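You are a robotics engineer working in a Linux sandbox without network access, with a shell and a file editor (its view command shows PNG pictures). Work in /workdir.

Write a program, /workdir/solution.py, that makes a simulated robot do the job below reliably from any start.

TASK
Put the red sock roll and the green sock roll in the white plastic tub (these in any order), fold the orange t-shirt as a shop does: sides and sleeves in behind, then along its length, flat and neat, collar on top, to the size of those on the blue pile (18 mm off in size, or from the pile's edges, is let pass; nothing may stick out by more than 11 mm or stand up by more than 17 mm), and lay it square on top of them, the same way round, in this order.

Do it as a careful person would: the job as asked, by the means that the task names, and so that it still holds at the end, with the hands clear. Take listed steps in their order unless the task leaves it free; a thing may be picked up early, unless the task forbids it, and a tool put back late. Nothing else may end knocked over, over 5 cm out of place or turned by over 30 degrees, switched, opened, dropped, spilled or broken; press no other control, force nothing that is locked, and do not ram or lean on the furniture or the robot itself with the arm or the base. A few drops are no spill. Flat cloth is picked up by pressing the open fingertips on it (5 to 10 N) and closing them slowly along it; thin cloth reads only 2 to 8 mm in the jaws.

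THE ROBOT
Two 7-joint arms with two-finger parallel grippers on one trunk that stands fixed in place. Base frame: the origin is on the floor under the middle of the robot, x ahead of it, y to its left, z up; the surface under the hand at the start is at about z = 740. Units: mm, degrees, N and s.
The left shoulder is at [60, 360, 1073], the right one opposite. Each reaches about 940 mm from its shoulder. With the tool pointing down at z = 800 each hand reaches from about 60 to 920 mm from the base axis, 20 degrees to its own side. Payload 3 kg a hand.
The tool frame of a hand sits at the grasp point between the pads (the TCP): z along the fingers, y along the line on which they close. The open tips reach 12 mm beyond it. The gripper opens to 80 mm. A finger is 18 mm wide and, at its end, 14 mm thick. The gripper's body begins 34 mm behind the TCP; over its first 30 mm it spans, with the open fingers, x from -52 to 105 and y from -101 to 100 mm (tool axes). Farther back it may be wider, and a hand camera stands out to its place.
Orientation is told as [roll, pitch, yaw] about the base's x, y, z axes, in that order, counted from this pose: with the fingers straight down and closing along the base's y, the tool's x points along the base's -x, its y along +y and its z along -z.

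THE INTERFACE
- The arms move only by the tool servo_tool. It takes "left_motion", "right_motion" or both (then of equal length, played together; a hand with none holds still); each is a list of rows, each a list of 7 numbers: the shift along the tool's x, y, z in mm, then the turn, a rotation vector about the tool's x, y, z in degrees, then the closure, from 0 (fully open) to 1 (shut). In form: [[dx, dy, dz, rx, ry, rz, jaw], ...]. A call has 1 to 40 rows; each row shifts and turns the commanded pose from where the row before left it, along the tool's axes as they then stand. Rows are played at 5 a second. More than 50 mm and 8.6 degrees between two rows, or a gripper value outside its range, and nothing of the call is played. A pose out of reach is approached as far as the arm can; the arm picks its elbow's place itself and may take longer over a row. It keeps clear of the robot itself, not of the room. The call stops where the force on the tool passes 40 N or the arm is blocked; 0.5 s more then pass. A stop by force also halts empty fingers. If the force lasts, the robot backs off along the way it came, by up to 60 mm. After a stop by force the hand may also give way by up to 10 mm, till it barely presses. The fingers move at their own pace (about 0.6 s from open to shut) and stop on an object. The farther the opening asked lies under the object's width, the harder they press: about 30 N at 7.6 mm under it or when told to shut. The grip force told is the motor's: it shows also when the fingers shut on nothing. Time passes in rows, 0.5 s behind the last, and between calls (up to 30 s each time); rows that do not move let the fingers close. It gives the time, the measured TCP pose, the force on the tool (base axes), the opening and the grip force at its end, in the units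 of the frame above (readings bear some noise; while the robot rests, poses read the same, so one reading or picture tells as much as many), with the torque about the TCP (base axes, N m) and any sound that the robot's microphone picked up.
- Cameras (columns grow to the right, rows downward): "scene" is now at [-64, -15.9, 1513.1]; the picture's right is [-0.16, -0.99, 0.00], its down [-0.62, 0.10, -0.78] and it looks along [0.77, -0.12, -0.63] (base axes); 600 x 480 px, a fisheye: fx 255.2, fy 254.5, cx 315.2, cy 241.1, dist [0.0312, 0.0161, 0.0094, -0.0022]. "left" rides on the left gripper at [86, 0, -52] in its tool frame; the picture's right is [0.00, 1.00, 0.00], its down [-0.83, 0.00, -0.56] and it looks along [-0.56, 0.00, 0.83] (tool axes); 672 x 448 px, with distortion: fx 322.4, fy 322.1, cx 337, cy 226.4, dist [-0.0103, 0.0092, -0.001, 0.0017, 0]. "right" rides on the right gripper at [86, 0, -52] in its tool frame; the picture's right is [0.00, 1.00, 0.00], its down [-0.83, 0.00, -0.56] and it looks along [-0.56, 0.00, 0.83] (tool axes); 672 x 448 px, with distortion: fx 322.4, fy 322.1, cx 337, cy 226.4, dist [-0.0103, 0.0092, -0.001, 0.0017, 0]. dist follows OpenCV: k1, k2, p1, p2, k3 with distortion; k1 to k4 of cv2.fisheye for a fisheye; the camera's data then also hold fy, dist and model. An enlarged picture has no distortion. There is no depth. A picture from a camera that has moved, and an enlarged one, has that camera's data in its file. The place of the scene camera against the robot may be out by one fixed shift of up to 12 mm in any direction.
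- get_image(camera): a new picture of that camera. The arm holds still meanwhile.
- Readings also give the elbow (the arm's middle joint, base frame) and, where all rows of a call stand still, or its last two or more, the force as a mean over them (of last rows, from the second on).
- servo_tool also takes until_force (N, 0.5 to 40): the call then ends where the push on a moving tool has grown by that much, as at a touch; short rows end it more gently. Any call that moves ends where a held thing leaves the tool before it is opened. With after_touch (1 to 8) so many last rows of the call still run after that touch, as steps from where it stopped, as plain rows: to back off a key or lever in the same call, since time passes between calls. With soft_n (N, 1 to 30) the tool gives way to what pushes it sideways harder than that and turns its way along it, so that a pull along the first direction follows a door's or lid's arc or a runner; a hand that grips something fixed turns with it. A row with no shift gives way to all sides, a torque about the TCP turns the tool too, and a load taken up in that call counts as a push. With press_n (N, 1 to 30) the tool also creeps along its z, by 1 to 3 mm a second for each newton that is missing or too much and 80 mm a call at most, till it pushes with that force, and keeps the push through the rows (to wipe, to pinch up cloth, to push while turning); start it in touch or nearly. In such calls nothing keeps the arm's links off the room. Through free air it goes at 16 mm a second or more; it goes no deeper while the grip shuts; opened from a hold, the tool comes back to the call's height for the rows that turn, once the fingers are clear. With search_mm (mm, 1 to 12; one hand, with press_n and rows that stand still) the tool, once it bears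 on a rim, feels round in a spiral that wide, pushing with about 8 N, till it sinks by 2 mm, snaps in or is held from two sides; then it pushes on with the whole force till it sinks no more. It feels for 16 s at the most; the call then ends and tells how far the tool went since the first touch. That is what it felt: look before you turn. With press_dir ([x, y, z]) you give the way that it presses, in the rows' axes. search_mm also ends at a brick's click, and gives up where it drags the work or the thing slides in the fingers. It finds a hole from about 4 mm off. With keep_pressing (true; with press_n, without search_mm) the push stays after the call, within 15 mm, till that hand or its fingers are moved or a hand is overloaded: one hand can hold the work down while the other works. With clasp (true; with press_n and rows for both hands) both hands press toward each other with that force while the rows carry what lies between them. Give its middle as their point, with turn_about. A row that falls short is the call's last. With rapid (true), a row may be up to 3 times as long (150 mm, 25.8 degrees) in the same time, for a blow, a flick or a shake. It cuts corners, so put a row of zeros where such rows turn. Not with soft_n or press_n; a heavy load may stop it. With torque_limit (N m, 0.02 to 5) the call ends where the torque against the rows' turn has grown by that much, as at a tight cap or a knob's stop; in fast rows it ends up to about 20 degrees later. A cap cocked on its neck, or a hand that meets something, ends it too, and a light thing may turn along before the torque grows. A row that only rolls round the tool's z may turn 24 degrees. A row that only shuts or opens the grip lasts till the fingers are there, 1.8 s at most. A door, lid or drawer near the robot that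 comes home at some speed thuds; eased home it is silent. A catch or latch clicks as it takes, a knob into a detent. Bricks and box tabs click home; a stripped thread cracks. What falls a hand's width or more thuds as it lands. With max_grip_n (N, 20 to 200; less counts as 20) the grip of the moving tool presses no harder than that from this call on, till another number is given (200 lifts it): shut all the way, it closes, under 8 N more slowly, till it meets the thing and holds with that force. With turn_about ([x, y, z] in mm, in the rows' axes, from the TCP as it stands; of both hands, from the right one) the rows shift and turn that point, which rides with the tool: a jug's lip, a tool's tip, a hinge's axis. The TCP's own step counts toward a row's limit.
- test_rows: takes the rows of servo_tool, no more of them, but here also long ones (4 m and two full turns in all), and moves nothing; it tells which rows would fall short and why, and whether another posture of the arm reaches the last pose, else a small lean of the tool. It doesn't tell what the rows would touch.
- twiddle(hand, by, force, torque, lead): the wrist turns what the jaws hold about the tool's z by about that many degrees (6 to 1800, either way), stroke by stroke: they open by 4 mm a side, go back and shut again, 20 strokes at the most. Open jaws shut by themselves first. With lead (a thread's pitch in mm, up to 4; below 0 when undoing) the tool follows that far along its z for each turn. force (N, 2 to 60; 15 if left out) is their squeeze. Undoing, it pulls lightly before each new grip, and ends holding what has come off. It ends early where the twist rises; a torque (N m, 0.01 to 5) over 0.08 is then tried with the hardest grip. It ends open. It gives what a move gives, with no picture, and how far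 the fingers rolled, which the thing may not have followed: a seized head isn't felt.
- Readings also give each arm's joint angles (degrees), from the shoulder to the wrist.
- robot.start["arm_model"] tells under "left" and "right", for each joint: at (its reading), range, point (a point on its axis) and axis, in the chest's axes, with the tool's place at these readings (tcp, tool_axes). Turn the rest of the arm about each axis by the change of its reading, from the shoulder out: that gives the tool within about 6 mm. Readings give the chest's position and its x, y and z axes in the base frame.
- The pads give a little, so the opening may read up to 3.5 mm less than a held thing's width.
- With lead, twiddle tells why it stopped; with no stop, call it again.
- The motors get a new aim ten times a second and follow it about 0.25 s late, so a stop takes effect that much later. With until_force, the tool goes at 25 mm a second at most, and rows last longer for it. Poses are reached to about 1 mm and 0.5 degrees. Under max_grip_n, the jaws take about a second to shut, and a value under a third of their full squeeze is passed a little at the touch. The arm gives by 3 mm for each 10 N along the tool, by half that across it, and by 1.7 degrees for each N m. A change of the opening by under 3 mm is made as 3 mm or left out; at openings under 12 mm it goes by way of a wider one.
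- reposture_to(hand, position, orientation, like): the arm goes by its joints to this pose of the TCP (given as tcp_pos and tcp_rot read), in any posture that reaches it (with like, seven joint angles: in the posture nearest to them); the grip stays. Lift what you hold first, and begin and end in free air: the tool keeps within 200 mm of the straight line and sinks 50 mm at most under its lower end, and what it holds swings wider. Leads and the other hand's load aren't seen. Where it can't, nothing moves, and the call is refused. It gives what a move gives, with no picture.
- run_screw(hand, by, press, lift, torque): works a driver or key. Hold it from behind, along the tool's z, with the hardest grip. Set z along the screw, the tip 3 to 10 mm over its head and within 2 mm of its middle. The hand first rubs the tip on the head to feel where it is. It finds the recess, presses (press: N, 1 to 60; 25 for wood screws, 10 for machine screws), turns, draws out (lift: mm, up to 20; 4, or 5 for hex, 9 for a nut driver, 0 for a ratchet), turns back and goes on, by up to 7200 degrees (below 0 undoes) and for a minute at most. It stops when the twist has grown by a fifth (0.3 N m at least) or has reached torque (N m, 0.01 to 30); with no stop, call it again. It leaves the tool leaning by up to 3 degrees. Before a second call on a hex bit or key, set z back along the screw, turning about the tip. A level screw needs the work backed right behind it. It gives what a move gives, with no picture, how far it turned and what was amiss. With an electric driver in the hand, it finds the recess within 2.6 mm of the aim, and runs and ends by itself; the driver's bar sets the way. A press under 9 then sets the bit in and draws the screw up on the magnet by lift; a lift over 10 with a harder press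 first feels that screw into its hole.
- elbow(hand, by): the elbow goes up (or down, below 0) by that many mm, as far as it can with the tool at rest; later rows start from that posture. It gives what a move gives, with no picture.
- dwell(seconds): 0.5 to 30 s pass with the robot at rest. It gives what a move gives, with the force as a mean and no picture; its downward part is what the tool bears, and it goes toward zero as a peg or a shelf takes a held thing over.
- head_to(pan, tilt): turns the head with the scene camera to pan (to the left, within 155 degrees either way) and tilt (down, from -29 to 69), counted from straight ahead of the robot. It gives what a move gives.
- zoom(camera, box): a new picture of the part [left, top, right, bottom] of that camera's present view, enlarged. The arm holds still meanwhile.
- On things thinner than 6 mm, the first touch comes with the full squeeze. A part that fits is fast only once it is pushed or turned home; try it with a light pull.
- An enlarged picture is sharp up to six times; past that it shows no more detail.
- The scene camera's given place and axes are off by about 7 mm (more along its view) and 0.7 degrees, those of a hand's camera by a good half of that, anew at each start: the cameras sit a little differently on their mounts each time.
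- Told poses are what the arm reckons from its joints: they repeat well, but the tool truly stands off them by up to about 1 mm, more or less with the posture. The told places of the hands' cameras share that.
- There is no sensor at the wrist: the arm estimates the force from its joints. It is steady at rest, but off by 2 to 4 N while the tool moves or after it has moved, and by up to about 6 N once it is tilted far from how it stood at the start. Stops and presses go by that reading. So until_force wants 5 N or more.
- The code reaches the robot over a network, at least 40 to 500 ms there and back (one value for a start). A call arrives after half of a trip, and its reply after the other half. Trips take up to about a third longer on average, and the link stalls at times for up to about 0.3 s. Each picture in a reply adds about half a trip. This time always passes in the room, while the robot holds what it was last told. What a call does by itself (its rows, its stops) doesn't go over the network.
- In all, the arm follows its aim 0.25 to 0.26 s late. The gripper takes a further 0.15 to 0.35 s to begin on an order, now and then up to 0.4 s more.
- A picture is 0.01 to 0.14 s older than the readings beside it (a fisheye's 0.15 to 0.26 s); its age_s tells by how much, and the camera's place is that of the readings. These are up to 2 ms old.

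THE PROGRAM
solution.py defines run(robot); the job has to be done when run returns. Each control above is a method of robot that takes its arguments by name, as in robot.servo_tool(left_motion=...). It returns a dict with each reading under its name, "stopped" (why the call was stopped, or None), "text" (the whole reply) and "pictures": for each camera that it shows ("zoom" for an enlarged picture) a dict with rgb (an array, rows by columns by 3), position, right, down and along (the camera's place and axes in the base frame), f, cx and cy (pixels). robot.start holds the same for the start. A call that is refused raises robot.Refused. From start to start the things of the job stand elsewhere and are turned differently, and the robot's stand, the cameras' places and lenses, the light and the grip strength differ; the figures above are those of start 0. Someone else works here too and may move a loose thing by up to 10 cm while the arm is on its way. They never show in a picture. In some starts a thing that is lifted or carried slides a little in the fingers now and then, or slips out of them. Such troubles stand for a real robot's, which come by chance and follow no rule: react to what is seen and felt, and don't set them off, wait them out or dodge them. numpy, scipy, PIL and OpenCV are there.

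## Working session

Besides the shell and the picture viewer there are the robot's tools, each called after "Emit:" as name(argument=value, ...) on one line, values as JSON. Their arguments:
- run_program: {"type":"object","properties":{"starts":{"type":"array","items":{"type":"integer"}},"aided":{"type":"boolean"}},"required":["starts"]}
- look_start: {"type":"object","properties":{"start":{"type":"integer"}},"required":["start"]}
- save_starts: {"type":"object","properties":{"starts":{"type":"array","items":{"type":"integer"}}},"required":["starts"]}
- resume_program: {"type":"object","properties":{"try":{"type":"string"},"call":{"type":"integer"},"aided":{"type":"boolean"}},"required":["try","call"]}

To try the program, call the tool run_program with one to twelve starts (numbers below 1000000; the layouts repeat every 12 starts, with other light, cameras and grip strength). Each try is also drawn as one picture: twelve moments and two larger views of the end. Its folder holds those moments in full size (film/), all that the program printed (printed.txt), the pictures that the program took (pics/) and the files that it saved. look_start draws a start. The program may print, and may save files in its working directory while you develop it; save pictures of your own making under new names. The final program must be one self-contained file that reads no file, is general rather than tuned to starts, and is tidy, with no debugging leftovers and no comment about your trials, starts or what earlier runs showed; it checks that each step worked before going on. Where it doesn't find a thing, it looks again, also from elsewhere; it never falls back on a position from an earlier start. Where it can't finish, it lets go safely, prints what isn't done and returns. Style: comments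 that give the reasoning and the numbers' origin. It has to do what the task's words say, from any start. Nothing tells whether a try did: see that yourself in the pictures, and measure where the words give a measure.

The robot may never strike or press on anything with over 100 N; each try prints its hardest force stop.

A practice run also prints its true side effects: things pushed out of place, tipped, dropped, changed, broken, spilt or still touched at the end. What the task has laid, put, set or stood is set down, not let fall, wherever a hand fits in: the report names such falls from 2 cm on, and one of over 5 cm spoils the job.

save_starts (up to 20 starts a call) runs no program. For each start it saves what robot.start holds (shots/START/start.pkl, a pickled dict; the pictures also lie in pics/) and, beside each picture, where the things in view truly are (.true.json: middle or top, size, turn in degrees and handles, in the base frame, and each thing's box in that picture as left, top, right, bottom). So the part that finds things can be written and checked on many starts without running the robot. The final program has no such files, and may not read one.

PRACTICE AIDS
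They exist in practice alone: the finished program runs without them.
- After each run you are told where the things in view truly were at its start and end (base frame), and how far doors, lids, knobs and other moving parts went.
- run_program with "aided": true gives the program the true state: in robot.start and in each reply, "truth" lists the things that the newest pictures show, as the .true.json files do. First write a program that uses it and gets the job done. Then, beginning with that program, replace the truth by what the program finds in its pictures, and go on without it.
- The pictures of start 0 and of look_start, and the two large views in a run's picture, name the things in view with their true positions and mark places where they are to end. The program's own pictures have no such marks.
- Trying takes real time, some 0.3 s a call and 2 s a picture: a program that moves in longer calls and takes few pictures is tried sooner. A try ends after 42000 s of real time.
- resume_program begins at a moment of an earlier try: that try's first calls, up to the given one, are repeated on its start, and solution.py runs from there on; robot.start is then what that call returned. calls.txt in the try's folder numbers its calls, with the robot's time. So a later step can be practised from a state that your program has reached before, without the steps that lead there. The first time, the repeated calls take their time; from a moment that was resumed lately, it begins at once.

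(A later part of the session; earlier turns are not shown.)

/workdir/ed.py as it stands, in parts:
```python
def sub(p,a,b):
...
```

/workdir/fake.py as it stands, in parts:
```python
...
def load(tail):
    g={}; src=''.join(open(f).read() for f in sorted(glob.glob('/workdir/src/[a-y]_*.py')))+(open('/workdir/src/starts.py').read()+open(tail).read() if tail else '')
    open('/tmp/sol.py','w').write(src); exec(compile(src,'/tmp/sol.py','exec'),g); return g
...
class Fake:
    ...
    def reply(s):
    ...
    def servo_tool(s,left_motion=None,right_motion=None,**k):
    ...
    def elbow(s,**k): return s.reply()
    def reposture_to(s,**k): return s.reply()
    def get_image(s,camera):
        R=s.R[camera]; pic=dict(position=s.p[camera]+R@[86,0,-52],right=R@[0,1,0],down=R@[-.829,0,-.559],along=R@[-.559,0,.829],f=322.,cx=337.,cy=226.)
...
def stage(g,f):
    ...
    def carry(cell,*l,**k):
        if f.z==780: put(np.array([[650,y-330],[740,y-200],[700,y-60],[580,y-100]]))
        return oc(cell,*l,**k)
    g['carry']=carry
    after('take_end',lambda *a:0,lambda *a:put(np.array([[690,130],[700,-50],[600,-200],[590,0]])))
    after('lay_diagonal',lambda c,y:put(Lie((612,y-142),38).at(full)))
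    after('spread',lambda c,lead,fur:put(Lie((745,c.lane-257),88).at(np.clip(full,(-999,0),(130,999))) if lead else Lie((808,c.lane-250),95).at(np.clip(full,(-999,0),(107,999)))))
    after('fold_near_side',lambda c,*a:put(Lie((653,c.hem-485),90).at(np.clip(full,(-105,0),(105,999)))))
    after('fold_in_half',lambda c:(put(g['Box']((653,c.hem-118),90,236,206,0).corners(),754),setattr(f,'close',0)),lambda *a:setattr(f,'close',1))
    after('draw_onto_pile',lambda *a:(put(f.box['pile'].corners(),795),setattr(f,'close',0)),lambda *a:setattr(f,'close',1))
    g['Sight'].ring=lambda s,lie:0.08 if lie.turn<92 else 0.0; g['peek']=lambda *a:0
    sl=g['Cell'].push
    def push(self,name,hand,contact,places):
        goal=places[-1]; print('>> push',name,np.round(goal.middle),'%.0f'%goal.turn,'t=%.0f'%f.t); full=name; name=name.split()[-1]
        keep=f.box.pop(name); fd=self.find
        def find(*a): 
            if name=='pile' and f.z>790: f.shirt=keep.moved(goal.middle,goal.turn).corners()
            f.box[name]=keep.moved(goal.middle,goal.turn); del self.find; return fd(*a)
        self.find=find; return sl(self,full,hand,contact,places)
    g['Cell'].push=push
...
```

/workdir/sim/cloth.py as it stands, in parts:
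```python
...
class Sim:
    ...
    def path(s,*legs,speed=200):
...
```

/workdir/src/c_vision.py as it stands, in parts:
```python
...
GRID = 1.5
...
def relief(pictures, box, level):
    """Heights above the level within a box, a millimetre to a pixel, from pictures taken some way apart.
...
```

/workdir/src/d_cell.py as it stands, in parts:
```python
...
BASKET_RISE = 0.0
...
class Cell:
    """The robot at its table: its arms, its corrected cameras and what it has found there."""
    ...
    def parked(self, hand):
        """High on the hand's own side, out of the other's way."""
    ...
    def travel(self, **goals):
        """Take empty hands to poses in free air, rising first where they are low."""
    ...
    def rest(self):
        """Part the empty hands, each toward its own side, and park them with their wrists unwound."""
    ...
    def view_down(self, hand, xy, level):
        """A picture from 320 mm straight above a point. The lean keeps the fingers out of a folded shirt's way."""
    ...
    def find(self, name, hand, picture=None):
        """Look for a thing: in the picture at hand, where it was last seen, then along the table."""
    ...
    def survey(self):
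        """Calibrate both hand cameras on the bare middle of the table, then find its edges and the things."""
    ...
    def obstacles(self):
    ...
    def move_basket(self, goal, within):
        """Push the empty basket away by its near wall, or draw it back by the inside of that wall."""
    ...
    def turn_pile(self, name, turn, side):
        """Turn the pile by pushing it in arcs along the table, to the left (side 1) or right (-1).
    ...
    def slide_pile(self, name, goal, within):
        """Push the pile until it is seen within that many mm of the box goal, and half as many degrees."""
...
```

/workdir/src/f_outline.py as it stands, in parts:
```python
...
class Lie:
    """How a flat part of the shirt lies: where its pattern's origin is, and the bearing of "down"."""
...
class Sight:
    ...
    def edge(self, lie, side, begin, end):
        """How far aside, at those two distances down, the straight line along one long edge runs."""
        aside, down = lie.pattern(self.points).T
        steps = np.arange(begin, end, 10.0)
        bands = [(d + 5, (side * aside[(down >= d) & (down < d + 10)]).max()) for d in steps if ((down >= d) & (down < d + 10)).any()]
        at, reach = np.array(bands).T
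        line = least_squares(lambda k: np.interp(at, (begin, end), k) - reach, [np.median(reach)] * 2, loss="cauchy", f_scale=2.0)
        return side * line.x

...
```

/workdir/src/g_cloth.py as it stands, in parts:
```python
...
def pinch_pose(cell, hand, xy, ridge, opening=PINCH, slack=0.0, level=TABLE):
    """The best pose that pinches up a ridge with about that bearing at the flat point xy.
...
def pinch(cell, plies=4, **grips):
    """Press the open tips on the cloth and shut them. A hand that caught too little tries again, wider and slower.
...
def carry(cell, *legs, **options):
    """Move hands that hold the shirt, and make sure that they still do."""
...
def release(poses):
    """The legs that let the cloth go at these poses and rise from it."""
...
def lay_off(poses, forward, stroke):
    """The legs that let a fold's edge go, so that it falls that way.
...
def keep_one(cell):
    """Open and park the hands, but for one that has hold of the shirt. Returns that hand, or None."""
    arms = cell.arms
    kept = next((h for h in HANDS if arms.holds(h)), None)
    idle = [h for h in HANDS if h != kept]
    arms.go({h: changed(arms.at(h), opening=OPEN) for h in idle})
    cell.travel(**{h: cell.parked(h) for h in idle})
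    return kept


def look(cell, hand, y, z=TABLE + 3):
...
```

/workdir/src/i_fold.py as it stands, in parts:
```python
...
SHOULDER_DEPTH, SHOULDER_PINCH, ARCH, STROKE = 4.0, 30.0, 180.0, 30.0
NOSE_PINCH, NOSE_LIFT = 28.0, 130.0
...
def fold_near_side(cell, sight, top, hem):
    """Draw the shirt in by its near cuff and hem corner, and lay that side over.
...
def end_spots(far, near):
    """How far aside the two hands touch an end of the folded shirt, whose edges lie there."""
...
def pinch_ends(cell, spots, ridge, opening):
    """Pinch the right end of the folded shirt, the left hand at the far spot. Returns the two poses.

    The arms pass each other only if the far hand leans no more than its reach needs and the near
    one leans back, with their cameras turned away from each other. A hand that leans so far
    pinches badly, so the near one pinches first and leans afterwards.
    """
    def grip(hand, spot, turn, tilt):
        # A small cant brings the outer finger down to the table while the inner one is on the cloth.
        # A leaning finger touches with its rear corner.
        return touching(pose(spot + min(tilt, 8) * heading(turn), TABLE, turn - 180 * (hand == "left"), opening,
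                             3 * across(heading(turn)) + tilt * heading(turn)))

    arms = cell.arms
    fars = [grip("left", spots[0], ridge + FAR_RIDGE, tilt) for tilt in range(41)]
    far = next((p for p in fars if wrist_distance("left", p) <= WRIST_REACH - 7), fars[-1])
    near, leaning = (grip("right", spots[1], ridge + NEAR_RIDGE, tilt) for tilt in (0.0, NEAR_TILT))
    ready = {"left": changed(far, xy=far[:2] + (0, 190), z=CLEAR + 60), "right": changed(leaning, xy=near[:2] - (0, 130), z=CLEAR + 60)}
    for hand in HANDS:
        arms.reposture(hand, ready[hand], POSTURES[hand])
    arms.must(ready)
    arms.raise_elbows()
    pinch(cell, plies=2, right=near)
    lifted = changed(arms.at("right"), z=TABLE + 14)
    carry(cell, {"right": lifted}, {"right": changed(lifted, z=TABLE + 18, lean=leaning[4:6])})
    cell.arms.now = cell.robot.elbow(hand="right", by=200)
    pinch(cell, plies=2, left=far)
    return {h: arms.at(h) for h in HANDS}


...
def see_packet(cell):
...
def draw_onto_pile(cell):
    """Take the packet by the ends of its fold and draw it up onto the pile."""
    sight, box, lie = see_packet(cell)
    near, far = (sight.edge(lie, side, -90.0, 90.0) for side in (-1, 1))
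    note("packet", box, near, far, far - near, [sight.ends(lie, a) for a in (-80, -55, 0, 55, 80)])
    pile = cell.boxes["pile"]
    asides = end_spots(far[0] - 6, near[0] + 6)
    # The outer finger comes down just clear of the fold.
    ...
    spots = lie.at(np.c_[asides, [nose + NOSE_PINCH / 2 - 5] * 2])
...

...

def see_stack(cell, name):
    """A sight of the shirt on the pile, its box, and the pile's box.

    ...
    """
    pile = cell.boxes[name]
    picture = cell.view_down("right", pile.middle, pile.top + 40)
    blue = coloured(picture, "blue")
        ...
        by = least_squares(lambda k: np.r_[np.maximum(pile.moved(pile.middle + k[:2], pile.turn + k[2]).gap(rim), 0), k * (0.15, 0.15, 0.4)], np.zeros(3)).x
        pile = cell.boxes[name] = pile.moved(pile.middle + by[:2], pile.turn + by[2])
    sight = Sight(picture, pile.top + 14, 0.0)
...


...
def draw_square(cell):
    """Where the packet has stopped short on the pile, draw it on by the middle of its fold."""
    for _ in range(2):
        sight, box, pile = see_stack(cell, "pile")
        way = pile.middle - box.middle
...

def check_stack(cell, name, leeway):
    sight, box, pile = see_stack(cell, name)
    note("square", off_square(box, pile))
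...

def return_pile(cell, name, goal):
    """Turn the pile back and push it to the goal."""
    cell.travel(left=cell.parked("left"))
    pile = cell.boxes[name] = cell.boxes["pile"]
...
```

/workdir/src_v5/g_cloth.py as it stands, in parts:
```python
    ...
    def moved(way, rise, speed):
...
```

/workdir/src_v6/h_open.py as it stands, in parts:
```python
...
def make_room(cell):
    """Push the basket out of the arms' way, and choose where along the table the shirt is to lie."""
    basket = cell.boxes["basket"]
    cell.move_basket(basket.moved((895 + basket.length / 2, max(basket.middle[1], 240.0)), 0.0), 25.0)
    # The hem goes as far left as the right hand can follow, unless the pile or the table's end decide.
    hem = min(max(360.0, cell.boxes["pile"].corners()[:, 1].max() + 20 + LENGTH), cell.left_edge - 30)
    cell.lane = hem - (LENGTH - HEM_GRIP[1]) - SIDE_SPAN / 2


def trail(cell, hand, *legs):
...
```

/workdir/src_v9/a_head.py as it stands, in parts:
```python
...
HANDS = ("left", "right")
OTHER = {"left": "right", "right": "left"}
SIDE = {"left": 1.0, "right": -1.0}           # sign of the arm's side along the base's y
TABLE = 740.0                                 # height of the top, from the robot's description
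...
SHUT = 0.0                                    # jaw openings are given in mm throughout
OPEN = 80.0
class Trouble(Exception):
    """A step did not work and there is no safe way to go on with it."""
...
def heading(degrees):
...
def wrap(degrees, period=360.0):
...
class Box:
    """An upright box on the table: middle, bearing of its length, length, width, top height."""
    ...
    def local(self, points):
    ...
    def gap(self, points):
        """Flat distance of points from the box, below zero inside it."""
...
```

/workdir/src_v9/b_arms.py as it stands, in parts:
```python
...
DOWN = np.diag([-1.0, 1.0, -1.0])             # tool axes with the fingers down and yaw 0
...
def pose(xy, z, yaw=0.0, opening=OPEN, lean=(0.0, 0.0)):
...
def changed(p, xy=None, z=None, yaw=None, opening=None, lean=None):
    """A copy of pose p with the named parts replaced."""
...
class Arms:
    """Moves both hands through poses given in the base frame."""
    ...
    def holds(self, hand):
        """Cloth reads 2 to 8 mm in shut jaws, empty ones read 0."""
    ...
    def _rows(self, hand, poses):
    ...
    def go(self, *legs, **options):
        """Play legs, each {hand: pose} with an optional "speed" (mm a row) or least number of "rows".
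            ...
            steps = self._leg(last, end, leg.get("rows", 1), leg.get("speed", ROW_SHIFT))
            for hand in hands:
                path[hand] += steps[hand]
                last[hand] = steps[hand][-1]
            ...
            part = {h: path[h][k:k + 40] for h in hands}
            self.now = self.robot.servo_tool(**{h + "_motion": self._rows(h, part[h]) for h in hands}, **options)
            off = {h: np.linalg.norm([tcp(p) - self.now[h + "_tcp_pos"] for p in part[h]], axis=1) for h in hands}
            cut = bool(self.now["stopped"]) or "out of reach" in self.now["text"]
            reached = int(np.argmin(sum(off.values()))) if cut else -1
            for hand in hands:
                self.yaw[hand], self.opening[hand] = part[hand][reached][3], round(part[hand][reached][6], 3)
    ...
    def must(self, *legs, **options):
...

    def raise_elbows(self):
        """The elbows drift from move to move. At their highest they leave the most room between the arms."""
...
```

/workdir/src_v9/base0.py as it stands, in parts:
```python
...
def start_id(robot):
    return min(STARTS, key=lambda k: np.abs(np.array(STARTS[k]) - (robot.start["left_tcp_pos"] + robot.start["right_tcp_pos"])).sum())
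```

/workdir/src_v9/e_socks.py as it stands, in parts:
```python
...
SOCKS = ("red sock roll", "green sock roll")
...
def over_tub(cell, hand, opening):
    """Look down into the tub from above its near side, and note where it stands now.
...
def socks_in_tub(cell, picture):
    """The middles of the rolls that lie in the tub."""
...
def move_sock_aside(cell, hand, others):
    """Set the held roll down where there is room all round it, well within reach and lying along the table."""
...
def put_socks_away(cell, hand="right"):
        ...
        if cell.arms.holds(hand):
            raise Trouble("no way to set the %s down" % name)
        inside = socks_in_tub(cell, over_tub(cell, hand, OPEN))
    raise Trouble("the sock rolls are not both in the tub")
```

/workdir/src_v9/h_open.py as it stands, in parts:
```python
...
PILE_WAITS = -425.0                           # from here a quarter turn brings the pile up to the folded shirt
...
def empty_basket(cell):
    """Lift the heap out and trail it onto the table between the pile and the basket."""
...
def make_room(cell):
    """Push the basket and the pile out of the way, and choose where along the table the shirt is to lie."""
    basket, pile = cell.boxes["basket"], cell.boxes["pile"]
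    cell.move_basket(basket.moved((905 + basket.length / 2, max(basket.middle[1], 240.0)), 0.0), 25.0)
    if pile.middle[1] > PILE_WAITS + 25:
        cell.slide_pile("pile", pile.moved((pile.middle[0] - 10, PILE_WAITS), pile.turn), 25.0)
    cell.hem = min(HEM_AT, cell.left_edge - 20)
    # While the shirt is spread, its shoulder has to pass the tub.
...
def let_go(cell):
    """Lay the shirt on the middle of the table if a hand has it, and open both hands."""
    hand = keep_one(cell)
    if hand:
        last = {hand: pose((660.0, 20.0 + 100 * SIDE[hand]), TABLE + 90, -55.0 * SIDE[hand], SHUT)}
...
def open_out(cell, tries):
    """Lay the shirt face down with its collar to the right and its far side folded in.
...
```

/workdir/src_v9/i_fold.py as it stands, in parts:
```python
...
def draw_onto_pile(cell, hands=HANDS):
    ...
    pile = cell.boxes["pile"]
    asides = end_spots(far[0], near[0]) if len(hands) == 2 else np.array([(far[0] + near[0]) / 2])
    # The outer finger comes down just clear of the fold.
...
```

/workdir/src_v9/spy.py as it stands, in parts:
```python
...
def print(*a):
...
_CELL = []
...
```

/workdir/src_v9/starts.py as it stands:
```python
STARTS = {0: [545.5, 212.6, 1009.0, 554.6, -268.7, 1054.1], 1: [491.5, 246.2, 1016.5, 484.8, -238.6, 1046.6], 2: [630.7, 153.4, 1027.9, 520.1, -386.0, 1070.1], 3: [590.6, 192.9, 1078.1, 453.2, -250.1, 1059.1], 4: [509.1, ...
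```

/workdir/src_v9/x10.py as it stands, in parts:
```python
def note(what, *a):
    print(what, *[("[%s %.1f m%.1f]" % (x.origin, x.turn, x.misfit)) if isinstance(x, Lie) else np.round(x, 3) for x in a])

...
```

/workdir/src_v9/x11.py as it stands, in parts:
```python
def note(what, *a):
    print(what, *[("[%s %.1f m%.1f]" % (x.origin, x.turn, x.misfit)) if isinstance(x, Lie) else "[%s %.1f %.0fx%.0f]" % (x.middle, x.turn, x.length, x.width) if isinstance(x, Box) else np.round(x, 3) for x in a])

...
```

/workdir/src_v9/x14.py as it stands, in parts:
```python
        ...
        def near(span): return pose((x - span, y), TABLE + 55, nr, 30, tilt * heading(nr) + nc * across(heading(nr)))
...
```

```bash
cd /workdir && cat > /tmp/e3.py <<'E'
import sys; sys.path.insert(0,'/workdir')
from ed import sub
P='/workdir/src/'
sub(P+'i_fold.py','asides = end_spots(far[0] - 6, near[0] + 6)','asides = end_spots(far[0], near[0])')
sub(P+'i_fold.py','def see_stack(cell, name):','def see_stack(cell):')
sub(P+'i_fold.py','''    pile = cell.boxes[name]
    picture = cell.view_down''','''    pile = cell.boxes["pile"]
    picture = cell.view_down''')
sub(P+'i_fold.py','pile = cell.boxes[name] = pile.moved(pile.middle + by[:2]','pile = cell.boxes["pile"] = pile.moved(pile.middle + by[:2]')
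sub(P+'i_fold.py','see_stack(cell, "pile")','see_stack(cell)')
sub(P+'i_fold.py','''def check_stack(cell, name, leeway):
    sight, box, pile = see_stack(cell, name)''','''def check_stack(cell, leeway):
    sight, box, pile = see_stack(cell)''')
sub(P+'i_fold.py','''    cell.arms.now = cell.robot.elbow(hand="right", by=200)
''','''    arms.raise_elbows(["right"])
''')
sub(P+'b_arms.py','def raise_elbows(self):','def raise_elbows(self, hands=HANDS):')
sub(P+'b_arms.py','''        for hand in HANDS:
            self.now = self.robot.elbow''','''        for hand in hands:
            self.now = self.robot.elbow''')
sub(P+'b_arms.py','''            self.now = self.robot.servo_tool(**{h + "_motion": self._rows(h, part[h]) for h in hands}, **options)
''','''            try:
                self.now = self.robot.servo_tool(**{h + "_motion": self._rows(h, part[h]) for h in hands}, **options)
            except self.robot.Refused as refusal:
                raise Trouble("a move was refused: %s" % refusal) from None
''')
sub(P+'f_outline.py','''        at, reach = np.array(bands).T
''','''        if len(bands) < 5:
            raise Trouble("the shirt is not where its outline said")
        at, reach = np.array(bands).T
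''')
sub(P+'g_cloth.py','''    idle = [h for h in HANDS if h != kept]
    arms.go({h: changed(arms.at(h), opening=OPEN) for h in idle})
    cell.travel(**{h: cell.parked(h) for h in idle})
    return kept
''','''    arms.go({h: changed(arms.at(h), opening=OPEN) for h in HANDS if h != kept})
    if kept:
        cell.travel(**{OTHER[kept]: cell.parked(OTHER[kept])})
    else:
        cell.rest()
    return kept
''')
sub(P+'h_open.py','''    """Lay the shirt on the middle of the table if a hand has it, and open both hands."""
    hand = keep_one(cell)
''','''    """Set down what the hands hold, and open them. A shirt that hangs high or past the table's edge is laid in the middle."""
    arms = cell.arms
    held = {h: arms.at(h) for h in HANDS if arms.holds(h)}
    if held and all(p[2] < TABLE + 230 and p[0] > cell.front for p in held.values()):
        level = max([TABLE] + [box.top for box in cell.obstacles() for p in held.values() if box.gap(p) < 110])
        arms.go({**{h: changed(p, z=min(p[2], level + 25)) for h, p in held.items()}, "speed": 20}, until_force=10)
        arms.go({h: changed(arms.at(h), opening=OPEN) for h in held})
    hand = keep_one(cell)
''')
sub(P+'h_open.py','''    basket, pile = cell.boxes["basket"], cell.boxes["pile"]
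    cell.move_basket(basket.moved((905 + basket.length / 2, max(basket.middle[1], 240.0)), 0.0), 25.0)
    if pile.middle[1] > PILE_WAITS + 25:
        cell.slide_pile("pile", pile.moved((pile.middle[0] - 10, PILE_WAITS), pile.turn), 25.0)
''','''    basket = cell.boxes["basket"]
    cell.move_basket(basket.moved((905 + basket.length / 2, max(basket.middle[1], 240.0)), 0.0), 25.0)
    pile = cell.find("pile", "right")
    home = cell.home.setdefault("pile", pile)
    if pile.middle[1] > PILE_WAITS + 25 or abs(pile.turn - home.turn) > 25:
        cell.return_pile("pile", home.moved((home.middle[0] - 10, min(home.middle[1], PILE_WAITS)), home.turn))
''')
s=open(P+'i_fold.py').read(); open(P+'i_fold.py','w').write(s[:s.index('\n\ndef return_pile')])
open(P+'d_cell.py','a').write('''
    def return_pile(self, name, goal):
        """Turn the pile back to the right if it has been turned, and push it to the goal."""
        self.travel(left=self.parked("left"))
        pile = self.boxes[name] = self.boxes["pile"]
        try:
            if abs(goal.turn - pile.turn) > 30:
                # The turn brings it up to 80 mm nearer to the table's edge, so it is first pushed outward.
                self.slide_pile(name, pile.moved((self.front + 162, pile.middle[1]), pile.turn), 20.0)
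            self.turn_pile(name, goal.turn, -1)
            self.slide_pile(name, goal, 25.0)
        finally:
            self.boxes["pile"] = pile.moved(self.boxes[name].middle, self.boxes[name].turn)
''')
sub(P+'e_socks.py','''            raise Trouble("no way to set the %s down" % name)
''','''            move_sock_aside(cell, hand, [])
''')
open(P+'j_run.py','w').write('''

# ---------------------------------------------------------------- the job

ATTEMPTS = 4


def take_off_pile(cell):
    """If the shirt lies on the pile, lay it on the table to the left of it."""
    pile = cell.boxes["pile"]
    for _ in range(3):
        try:
            points = look(cell, "right", pile.middle[1], pile.top + 10).points
        except Trouble:
            return
        points = points[pile.gap(points) < -25]
        if len(points) * GRID ** 2 < 1000:
            return
        hand = "left" if pile.middle[1] > -150 else "right"
        spot = points[np.argmin(np.linalg.norm(points - points.mean(0), axis=1))]
        cell.rest()
        pinch(cell, plies=2, **{hand: pinch_pose(cell, hand, spot, -50.0 * SIDE[hand], slack=40.0, level=pile.top)})
        held, y = cell.arms.at(hand), max(pile.middle[1] + 420, 100.0)
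        last = {hand: pose((650.0, y), TABLE + 70, held[3], SHUT)}
        # Taken by its middle, the shirt hangs less than 400 mm low.
        carry(cell, {hand: changed(held, z=TABLE + 450)}, {hand: changed(last[hand], xy=(670.0, y - 160), z=TABLE + 400)}, last, *release(last))


def fold_and_stack(cell, leeway):
    """One attempt, from the shirt lying anyhow. Its measures may be off by the leeway beyond what the task lets pass."""
    if "basket" in cell.home:
        take_off_pile(cell)
    else:
        empty_basket(cell)
    make_room(cell)
    fold_near_side(cell, *open_out(cell, 4))
    fold_in_half(cell, leeway)
    sight, packet, _ = see_packet(cell)
    check_packet(sight, packet, leeway)
    bring_pile(cell, packet)
    draw_onto_pile(cell)
    draw_square(cell)
    check_stack(cell, leeway)
    cell.return_pile("full pile", cell.home["pile"])
    check_stack(cell, 0.0)


def stack_shirt(cell):
    for left in reversed(range(ATTEMPTS)):
        try:
            # With no attempt left, a fold that is roughly right is better than none.
            return fold_and_stack(cell, 0.0 if left else 20.0)
        except Trouble as trouble:
            if not left:
                raise
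            print("The shirt is taken up again:", trouble)
            let_go(cell)


def put_back(cell):
    """Return what was pushed aside. The task lets 50 mm and 30 degrees pass."""
    def astray(name):
        box, home = cell.boxes[name], cell.home.get(name, cell.boxes[name])
        return np.linalg.norm(box.middle - home.middle) > 38 or abs(wrap(box.turn - home.turn)) > 20

    if astray("basket"):
        cell.move_basket(cell.home["basket"], 28.0)
    if astray("pile"):
        cell.return_pile("full pile", cell.home["pile"])
    for name in ("basket", "pile"):
        if astray(name):
            raise Trouble("the %s is out of place" % name)


def check_socks(cell):
    if len(socks_in_tub(cell, over_tub(cell, "right", OPEN))) < len(SOCKS):
        put_socks_away(cell)


def run(robot):
    cell = Cell(robot)
    try:
        cell.survey()
    except Trouble as trouble:
        print("Nothing is done:", trouble)
        return
    for step, undone in ((put_socks_away, "The sock rolls are not both in the tub"),
                         (stack_shirt, "The shirt does not lie neatly folded on the pile"),
                         (put_back, "What was pushed aside is not all back"),
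                         (check_socks, "The sock rolls are not both seen in the tub at the end")):
        try:
            step(cell)
            cell.rest()
        except (Trouble, Lost) as trouble:
            print("%s: %s" % (undone, trouble))
            try:
                let_go(cell)
            except Trouble:
                cell.arms.go({h: changed(cell.arms.at(h), opening=OPEN) for h in HANDS})
''')
E
python3 /tmp/e3.py
cat > src/x16.py <<'E'

import time as _t
def note(what, *a):
    print(what, *[("[%s %.1f m%.1f]" % (x.origin, x.turn, x.misfit)) if isinstance(x, Lie) else "[%s %.1f %.0fx%.0f]" % (x.middle, x.turn, x.length, x.width) if isinstance(x, Box) else str(np.round(np.array(x, float), 3 if np.size(x) == 1 else 0).tolist()) for x in a])

def which(robot):
    return min(STARTS, key=lambda n: np.linalg.norm(np.array(STARTS[n]) - np.r_[robot.start["left_tcp_pos"], robot.start["right_tcp_pos"]]))

def side_views(cell, hand, middle, top):
    cell.travel(**{hand: pose(middle + (-150, 0), top + 80, 0, OPEN, (22, 0))}); cell.picture(hand)
    print("sides")

def stereo(cell, hand, box, level):
    pictures = [cell.view_down(hand, box.middle + d, level + 40) for d in ((-35, -40), (30, -40), (0, 40))]
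    inner = Box(box.middle, box.turn, box.length - 16, box.width - 16, 0)
    H, flat = relief(pictures, inner, level)
    H = cv2.medianBlur((H + 10).astype(np.uint8), 11).astype(float) - 10
    S = cv2.GaussianBlur(H, (0, 0), 3)
    k = np.unravel_index(np.argmax(S), S.shape)
    note("stereo", box, np.percentile(H, [10, 50, 80, 95, 99.5]), S.max(), flat[k], box.local(flat[k]))
    return flat[k], S.max()

def pat(cell, xy, level):
    arms = cell.arms
    p = pose(xy, level + 14, 0.0, SHUT)
    arms.must({"right": changed(p, z=level + 90)}, {"right": changed(p, z=level + 45), "speed": 25}, {"right": p, "speed": 12})
    arms.go({"right": arms.at("right"), "rows": 6}, press_n=8.0)
    arms.go({"right": changed(p, z=level + 45), "speed": 12}, {"right": changed(p, z=level + 110)})

def brush(cell, box, level):
    lie = Lie(box.middle, box.turn)
    for aside in (-45, 45):
        a, b = (pose(lie.at((aside, d)), level + 17, box.turn, OPEN) for d in (-80, 85))
        cell.arms.go({"right": changed(a, z=level + 70)}, {"right": a, "speed": 16}, {"right": b, "speed": 25}, {"right": changed(b, z=level + 70), "speed": 25})

class Cutoff(BaseException): pass
_real_run, _check_packet, _check_stack, _half, _bring, _go = run, check_packet, check_stack, fold_in_half, bring_pile, Arms.go
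def check_packet(sight, box, leeway):
    try: _check_packet(sight, box, 0.0)
    except Trouble as t: print("STRICT", t); _check_packet(sight, box, 25.0)
def check_stack(cell, leeway):
    try: _check_stack(cell, 0.0)
    except Trouble as t: print("STRICT", t)
def fold_in_half(cell, leeway): _half(cell, 20.0)
def bring_pile(cell, box):
    stereo(cell, "left", box, TABLE); _bring(cell, box)
_T0 = _t.time()
def _go2(self, *a, **k):
    if _t.time() - _T0 > CUTOFF: raise Cutoff()
    return _go(self, *a, **k)
Arms.go = _go2
CUTOFF = 9000
_stack = stack_shirt
def stack_shirt(cell):
    _stack(cell)
    cell.stacked = True

def run(robot):
    global STROKE, NOSE_LIFT, BASKET_RISE, NOSE_PINCH, ARCH
    n = which(robot)
    STROKE = (25.0, 40.0)[n // 3 % 2]; NOSE_LIFT = (100.0, 130.0, 160.0)[n % 3]; BASKET_RISE = (0.0, 6.0)[n % 2]; ARCH = (180.0, 195.0)[n // 6]
    print("variant", n, "stroke", STROKE, "arch", ARCH, "lift", NOSE_LIFT, "basket", BASKET_RISE)
    try:
        _real_run(robot)
        cell = _CELL[-1]
        note("back", *[cell.boxes[k] for k in cell.home], *cell.home.values())
        if getattr(cell, "stacked", 0):
            sight, box, pile = see_stack(cell)
            side_views(cell, "right", pile.middle, pile.top)
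            for k in range(3):
                xy, height = stereo(cell, "right", box, pile.top)
                if k == 2: brush(cell, box, pile.top)
                else: pat(cell, xy, pile.top)
            stereo(cell, "right", box, pile.top); check_stack(cell, 0); cell.rest()
    except Cutoff:
        print("CUTOFF")
    except Trouble as t:
        print("TROUBLE", t)
E
cat > /tmp/e4.py <<'E'
import sys; sys.path.insert(0,'/workdir')
from ed import sub
sub('/workdir/fake.py',"    def reposture_to(s,**k): return s.reply()\n","""    def reposture_to(s,hand,position,orientation,like):
        s.p[hand]=np.array(position); s.R[hand]=Rot.from_euler('xyz',orientation,degrees=True).as_matrix()@DOWN
        s.q[hand],e,a,_=kin.ik(hand,s.p[hand],s.R[hand],like)
        if e>3 or a>2: print('  !! reposture',hand,np.round(position),e,a)
        s.t+=3; return s.reply()
""")
sub('/workdir/fake.py',"    g['Sight'].ring=lambda s,lie:0.08 if lie.turn<92 else 0.0; g['peek']=lambda *a:0\n","""    g['Sight'].ring=lambda s,lie:0.08 if lie.turn<92 or lie.turn>150 else 0.0; g['peek']=lambda *a:0
    g['_CELL']=[]; oi=g['Cell'].__init__
    g['Cell'].__init__=lambda s,r:(oi(s,r),g['_CELL'].append(s))[0]; g['socks_in_tub']=lambda *a:[1,2]
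""")
E
python3 /tmp/e4.py; time python3 fake.py src/x16.py 2 6 2>&1 | cut -c1-200 | head -150
```

```text
===== 2
variant 2 stroke 25.0 arch 180.0 lift 160.0 basket 0.0
>> push basket [1062.  240.] 0 t=51
>> take_end t=76
>> lay_diagonal t=99
sleeve [[610.7 -81.6] 37.8 m0.5] [[553.5 250. ] -18.3 m4.4]
>> spread t=114
spread [[ 745.1 -138. ] 88.0 m0.5] [[ 743.7 -136.2] 87.9 m0.4] 428.908 0.08
>> spread t=135
spread [[ 808.2 -131.1] 95.0 m0.4] [[ 807.5 -129. ] 95.0 m0.4] 428.946 0.0
>> fold_near_side t=149
far fold [108.0, 60.0] [108.0, 463.0] [[910.9 -61.9] 95.1 m0.0] 130.519 51.208 [550.0, -24.0]
>> fold_in_half t=163
strip [[652.8 123. ] 90.0 484x213] [-104.0, -104.0] [104.0, 104.0] [209.0, 209.0] 486.0 [0.0, -2.0, 0.0, -0.0, 0.0, 0.0, -2.0, 0.0, -2.0]
shoulders [[93.0, 33.0], [-95.0, 36.0]]
Traceback (most recent call last):
  File "/workdir/fake.py", line 95, in <module>
    try: g['run'](f)
         ~~~~~~~~^^^
  File "/tmp/sol.py", line 1722, in run
    _real_run(robot)
    ~~~~~~~~~^^^^^^^
  File "/tmp/sol.py", line 1650, in run
    step(cell)
    ~~~~^^^^^^
  File "/tmp/sol.py", line 1713, in stack_shirt
    _stack(cell)
    ~~~~~~^^^^^^
  File "/tmp/sol.py", line 1610, in stack_shirt
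    return fold_and_stack(cell, 0.0 if left else 20.0)
  File "/tmp/sol.py", line 1595, in fold_and_stack
    fold_in_half(cell, leeway)
    ~~~~~~~~~~~~^^^^^^^^^^^^^^
  File "/workdir/fake.py", line 63, in new
    r=old(*a,**k); fn(*a); return r
                   ~~^^^^
TypeError: stage.<locals>.<lambda>() takes 1 positional argument but 2 were given
real	0m7.799s
user	0m7.644s
sys	0m0.342s
```

```bash
cd /workdir && sed -i "s/after('fold_in_half',lambda c:(/after('fold_in_half',lambda c,*a:(/" fake.py && time python3 fake.py src/x16.py 2 6 2>&1 | cut -c1-200 | grep -v "^sleeve\|^spread\|^far fold" | head -150
```

```text
===== 2
variant 2 stroke 25.0 arch 180.0 lift 160.0 basket 0.0
>> push basket [1062.  240.] 0 t=51
>> take_end t=76
>> lay_diagonal t=99
>> spread t=114
>> spread t=135
>> fold_near_side t=149
>> fold_in_half t=163
strip [[652.8 123. ] 90.0 484x213] [-104.0, -104.0] [104.0, 104.0] [209.0, 209.0] 486.0 [0.0, -2.0, 0.0, -0.0, 0.0, 0.0, -2.0, 0.0, -2.0]
shoulders [[93.0, 33.0], [-95.0, 36.0]]
neat [[652.8 247.5] 90.0 238x207] [238.0, 238.0] [207.0, 207.0] 0.0 0.0 0.08
stereo [[652.8 247.5] 90.0 238x207] [21.0, 60.0, 71.0, 71.0, 71.0] 71.0 [699.0, 136.0] [-111.0, -47.0]
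>> push pile [ 599. -331.] 54 t=214
>> push pile [ 639. -207.] 90 t=231
>> push pile [ 653. -123.] 90 t=244
>> push pile [653. -60.] 90 t=258
pile [[653.5 -60. ] 90.0 230x208] [[652.8 -59.9] 90.0 232x211]
>> draw_onto_pile t=271
packet [[652.8 247.5] 90.0 238x207] [-103.0, -103.0] [103.0, 103.0] [206.0, 206.0] [[-119.0, 119.0], [-119.0, 119.0], [-119.0, 119.0], [-119.0, 119.0], [-119.0, 119.0]]
stacked [[652.8 -60. ] 90.0 230x207] [[653.5 -60. ] 90.0 230x208] 0.0
stacked [[652.8 -60. ] 90.0 230x207] [[653.5 -60. ] 90.0 230x208] 0.0
square 0.75
neat [[652.8 -60. ] 90.0 230x207] [230.0, 230.0] [207.0, 206.0] 0.75 1.5 0.08
>> push full pile [692. -60.] 90 t=315
>> push full pile [ 631. -211.] 44 t=325
>> push full pile [ 689. -382.] -7 t=339
>> push full pile [ 684. -526.] -7 t=355
stacked [[ 684.6 -526.1] -7.0 230x209] [[ 685.9 -525.8] -7.0 230x208] 0.0
square 1.292
neat [[ 684.6 -526.1] -7.0 230x209] [230.0, 229.0] [209.0, 208.0] 0.692 0.64 0.08
>> push basket [708. 198.] 2 t=377
back [[708.7 198.3] 1.9 314x238] [[ 685.9 -525.8] -7.0 230x208] [[708.2 198.1] 2.0 314x237] [[ 684.3 -525.9] -7.0 232x211]
stacked [[ 684.6 -526.1] -7.0 230x209] [[ 685.9 -525.8] -7.0 230x208] 0.0
sides
stereo [[ 684.6 -526.1] -7.0 230x209] [36.0, 57.0, 71.0, 71.0, 71.0] 71.0 [657.0, -461.0] [-35.0, 62.0]
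stereo [[ 684.6 -526.1] -7.0 230x209] [36.0, 57.0, 71.0, 71.0, 71.0] 71.0 [657.0, -461.0] [-35.0, 62.0]
stereo [[ 684.6 -526.1] -7.0 230x209] [36.0, 57.0, 71.0, 71.0, 71.0] 71.0 [657.0, -461.0] [-35.0, 62.0]
stereo [[ 684.6 -526.1] -7.0 230x209] [36.0, 57.0, 71.0, 71.0, 71.0] 71.0 [657.0, -461.0] [-35.0, 62.0]
stacked [[ 684.6 -526.1] -7.0 230x209] [[ 685.9 -525.8] -7.0 230x208] 0.0
square 1.292
neat [[ 684.6 -526.1] -7.0 230x209] [230.0, 229.0] [209.0, 208.0] 0.692 0.64 0.08
t=470
===== 6
variant 6 stroke 25.0 arch 195.0 lift 100.0 basket 0.0
>> push basket [1062.  466.] 0 t=52
>> push pile [ 691. -425.] 1 t=69
>> take_end t=96
>> lay_diagonal t=119
>> spread t=134
>> spread t=156
>> fold_near_side t=170
>> fold_in_half t=185
strip [[652.8 129. ] 90.0 484x213] [-104.0, -104.0] [104.0, 104.0] [209.0, 209.0] 486.0 [0.0, 0.0, 0.0, 0.0, 0.0, 0.0, 0.0, 0.0, 0.0]
shoulders [[93.0, 34.0], [-95.0, 36.0]]
neat [[652.8 253.5] 90.0 238x207] [238.0, 238.0] [207.0, 207.0] 0.0 0.0 0.08
stereo [[652.8 253.5] 90.0 238x207] [21.0, 53.0, 71.0, 71.0, 71.0] 71.0 [701.0, 325.0] [72.0, -48.0]
>> push pile [ 606. -259.] 54 t=236
>> push pile [ 646. -137.] 90 t=252
>> push pile [ 653. -118.] 90 t=265
>> push pile [653. -55.] 90 t=278
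pile [[654.2 -54.8] 90.0 231x210] [[652.8 -54.8] 90.0 234x212]
>> draw_onto_pile t=291
packet [[652.8 253.5] 90.0 238x207] [-103.0, -103.0] [103.0, 103.0] [206.0, 206.0] [[-118.0, 119.0], [-118.0, 119.0], [-118.0, 119.0], [-118.0, 119.0], [-119.0, 119.0]]
stacked [[652.7 -54.8] 90.0 228x207] [[654.2 -54.8] 90.0 231x210] 0.0
stacked [[652.7 -54.8] 90.0 228x207] [[654.2 -54.8] 90.0 231x210] 0.0
square 1.5
neat [[652.7 -54.8] 90.0 228x207] [228.0, 228.0] [207.0, 207.0] 0.0 1.5 0.08
>> push full pile [692. -55.] 90 t=335
>> push full pile [ 631. -206.] 44 t=345
>> push full pile [ 690. -347.] 1 t=359
>> push full pile [ 701. -215.] 1 t=375
stacked [[ 700.8 -214.9] 1.0 229x209] [[ 703.  -214.8] 0.9 231x210] 0.0
square 2.38
neat [[ 700.8 -214.9] 1.0 229x209] [229.0, 228.0] [209.0, 207.0] 0.736 0.777 0.08
>> push basket [713. 466.] -3 t=397
back [[713.6 465.7] -3.0 314x238] [[ 703.  -214.8] 0.9 231x210] [[713.4 465.9] -3.0 314x238] [[ 700.7 -214.9] 1.0 232x211]
stacked [[ 700.8 -214.9] 1.0 229x209] [[ 703.  -214.8] 0.9 231x210] 0.0
sides
stereo [[ 700.8 -214.9] 1.0 229x209] [18.0, 51.0, 71.0, 71.0, 71.0] 71.0 [664.0, -156.0] [-35.0, 60.0]
stereo [[ 700.8 -214.9] 1.0 229x209] [18.0, 51.0, 71.0, 71.0, 71.0] 71.0 [664.0, -156.0] [-35.0, 60.0]
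stereo [[ 700.8 -214.9] 1.0 229x209] [18.0, 51.0, 71.0, 71.0, 71.0] 71.0 [664.0, -156.0] [-35.0, 60.0]
stereo [[ 700.8 -214.9] 1.0 229x209] [18.0, 51.0, 71.0, 71.0, 71.0] 71.0 [664.0, -156.0] [-35.0, 60.0]
stacked [[ 700.8 -214.9] 1.0 229x209] [[ 703.  -214.8] 0.9 231x210] 0.0
square 2.38
neat [[ 700.8 -214.9] 1.0 229x209] [229.0, 228.0] [209.0, 207.0] 0.736 0.777 0.08
t=492
real	0m33.496s
user	0m32.595s
sys	0m1.415s
```

```bash
cd /workdir && cat > src/x17.py <<'E'

def note(*a): pass
def which(robot):
    return min(STARTS, key=lambda n: np.linalg.norm(np.array(STARTS[n]) - np.r_[robot.start["left_tcp_pos"], robot.start["right_tcp_pos"]]))
Arms.holds = lambda s, h: s.opening[h] == SHUT
Arms.width = lambda s, h: max(4.0, s.now[h + "_width"])
def run(robot):
    global FAR_RIDGE, NEAR_RIDGE, NEAR_TILT
    cell = Cell(robot); arms = cell.arms; cell.front = arms.front = 530
    n = which(robot)
    pile = cell.find("pile", "right")
    if pile.middle[1] > -390: cell.slide_pile("pile", pile.moved((pile.middle[0] - 10, PILE_WAITS), pile.turn), 30.0)
    cell.rest()
    cases = [(fr, nr, tilt) for fr in (-8, -20, -30) for nr in (-6, 8, 18) for tilt in (24, 29, 34)]
    for FAR_RIDGE, NEAR_RIDGE, NEAR_TILT in cases[n::12] + [(-20, 8, 29)] * (n > 2):
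        try:
            held = pinch_ends(cell, np.array([(752.0, -100.0), (561.0, -92.0)]), 0.0, 30.0)
            q = np.round(arms.now["left_joint angles"]), np.round(arms.now["right_joint angles"])
            carry(cell, {h: changed(p, z=TABLE + 24) for h, p in held.items()})
            for span in range(4, 50, 5):
                ok = arms.go({"right": changed(held["right"], xy=held["right"][:2] + (span, 0), z=TABLE + 24)})
                if not ok or "leant" in arms.now["text"]: break
            print("P", FAR_RIDGE, NEAR_RIDGE, NEAR_TILT, "touch after", span, ok, *q)
            arms.go({"right": changed(held["right"], z=TABLE + 24)})
            def at(y, z, cant): return {h: changed(p, xy=(p[0] - 2, y), z=z, lean=(p[4:6] + (0, cant)) * (h == "right")) for h, p in held.items()}
            carry(cell, at(-40, 880, 5), at(-90, 910, 8), at(-170, 793, 10))
            for span in range(4, 50, 5):
                p = at(-170, 793, 10)["right"]
                ok = arms.go({"right": changed(p, xy=p[:2] + (span, 0))})
                if not ok or "leant" in arms.now["text"]: break
            print("Q", FAR_RIDGE, NEAR_RIDGE, NEAR_TILT, "touch after", span, ok, np.round(arms.now["left_joint angles"]), np.round(arms.now["right_joint angles"]))
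            arms.go({"right": p})
            carry(cell, *lay_off(at(-170, 793, 10), heading(-90), 0))
            cell.rest()
        except Trouble as t:
            print("P", FAR_RIDGE, NEAR_RIDGE, NEAR_TILT, "TROUBLE", t)
            try: let_go(cell)
            except Trouble as t: print("let go", t)
E
./build.sh src/starts.py src/x17.py
```

```text
(no output)
```

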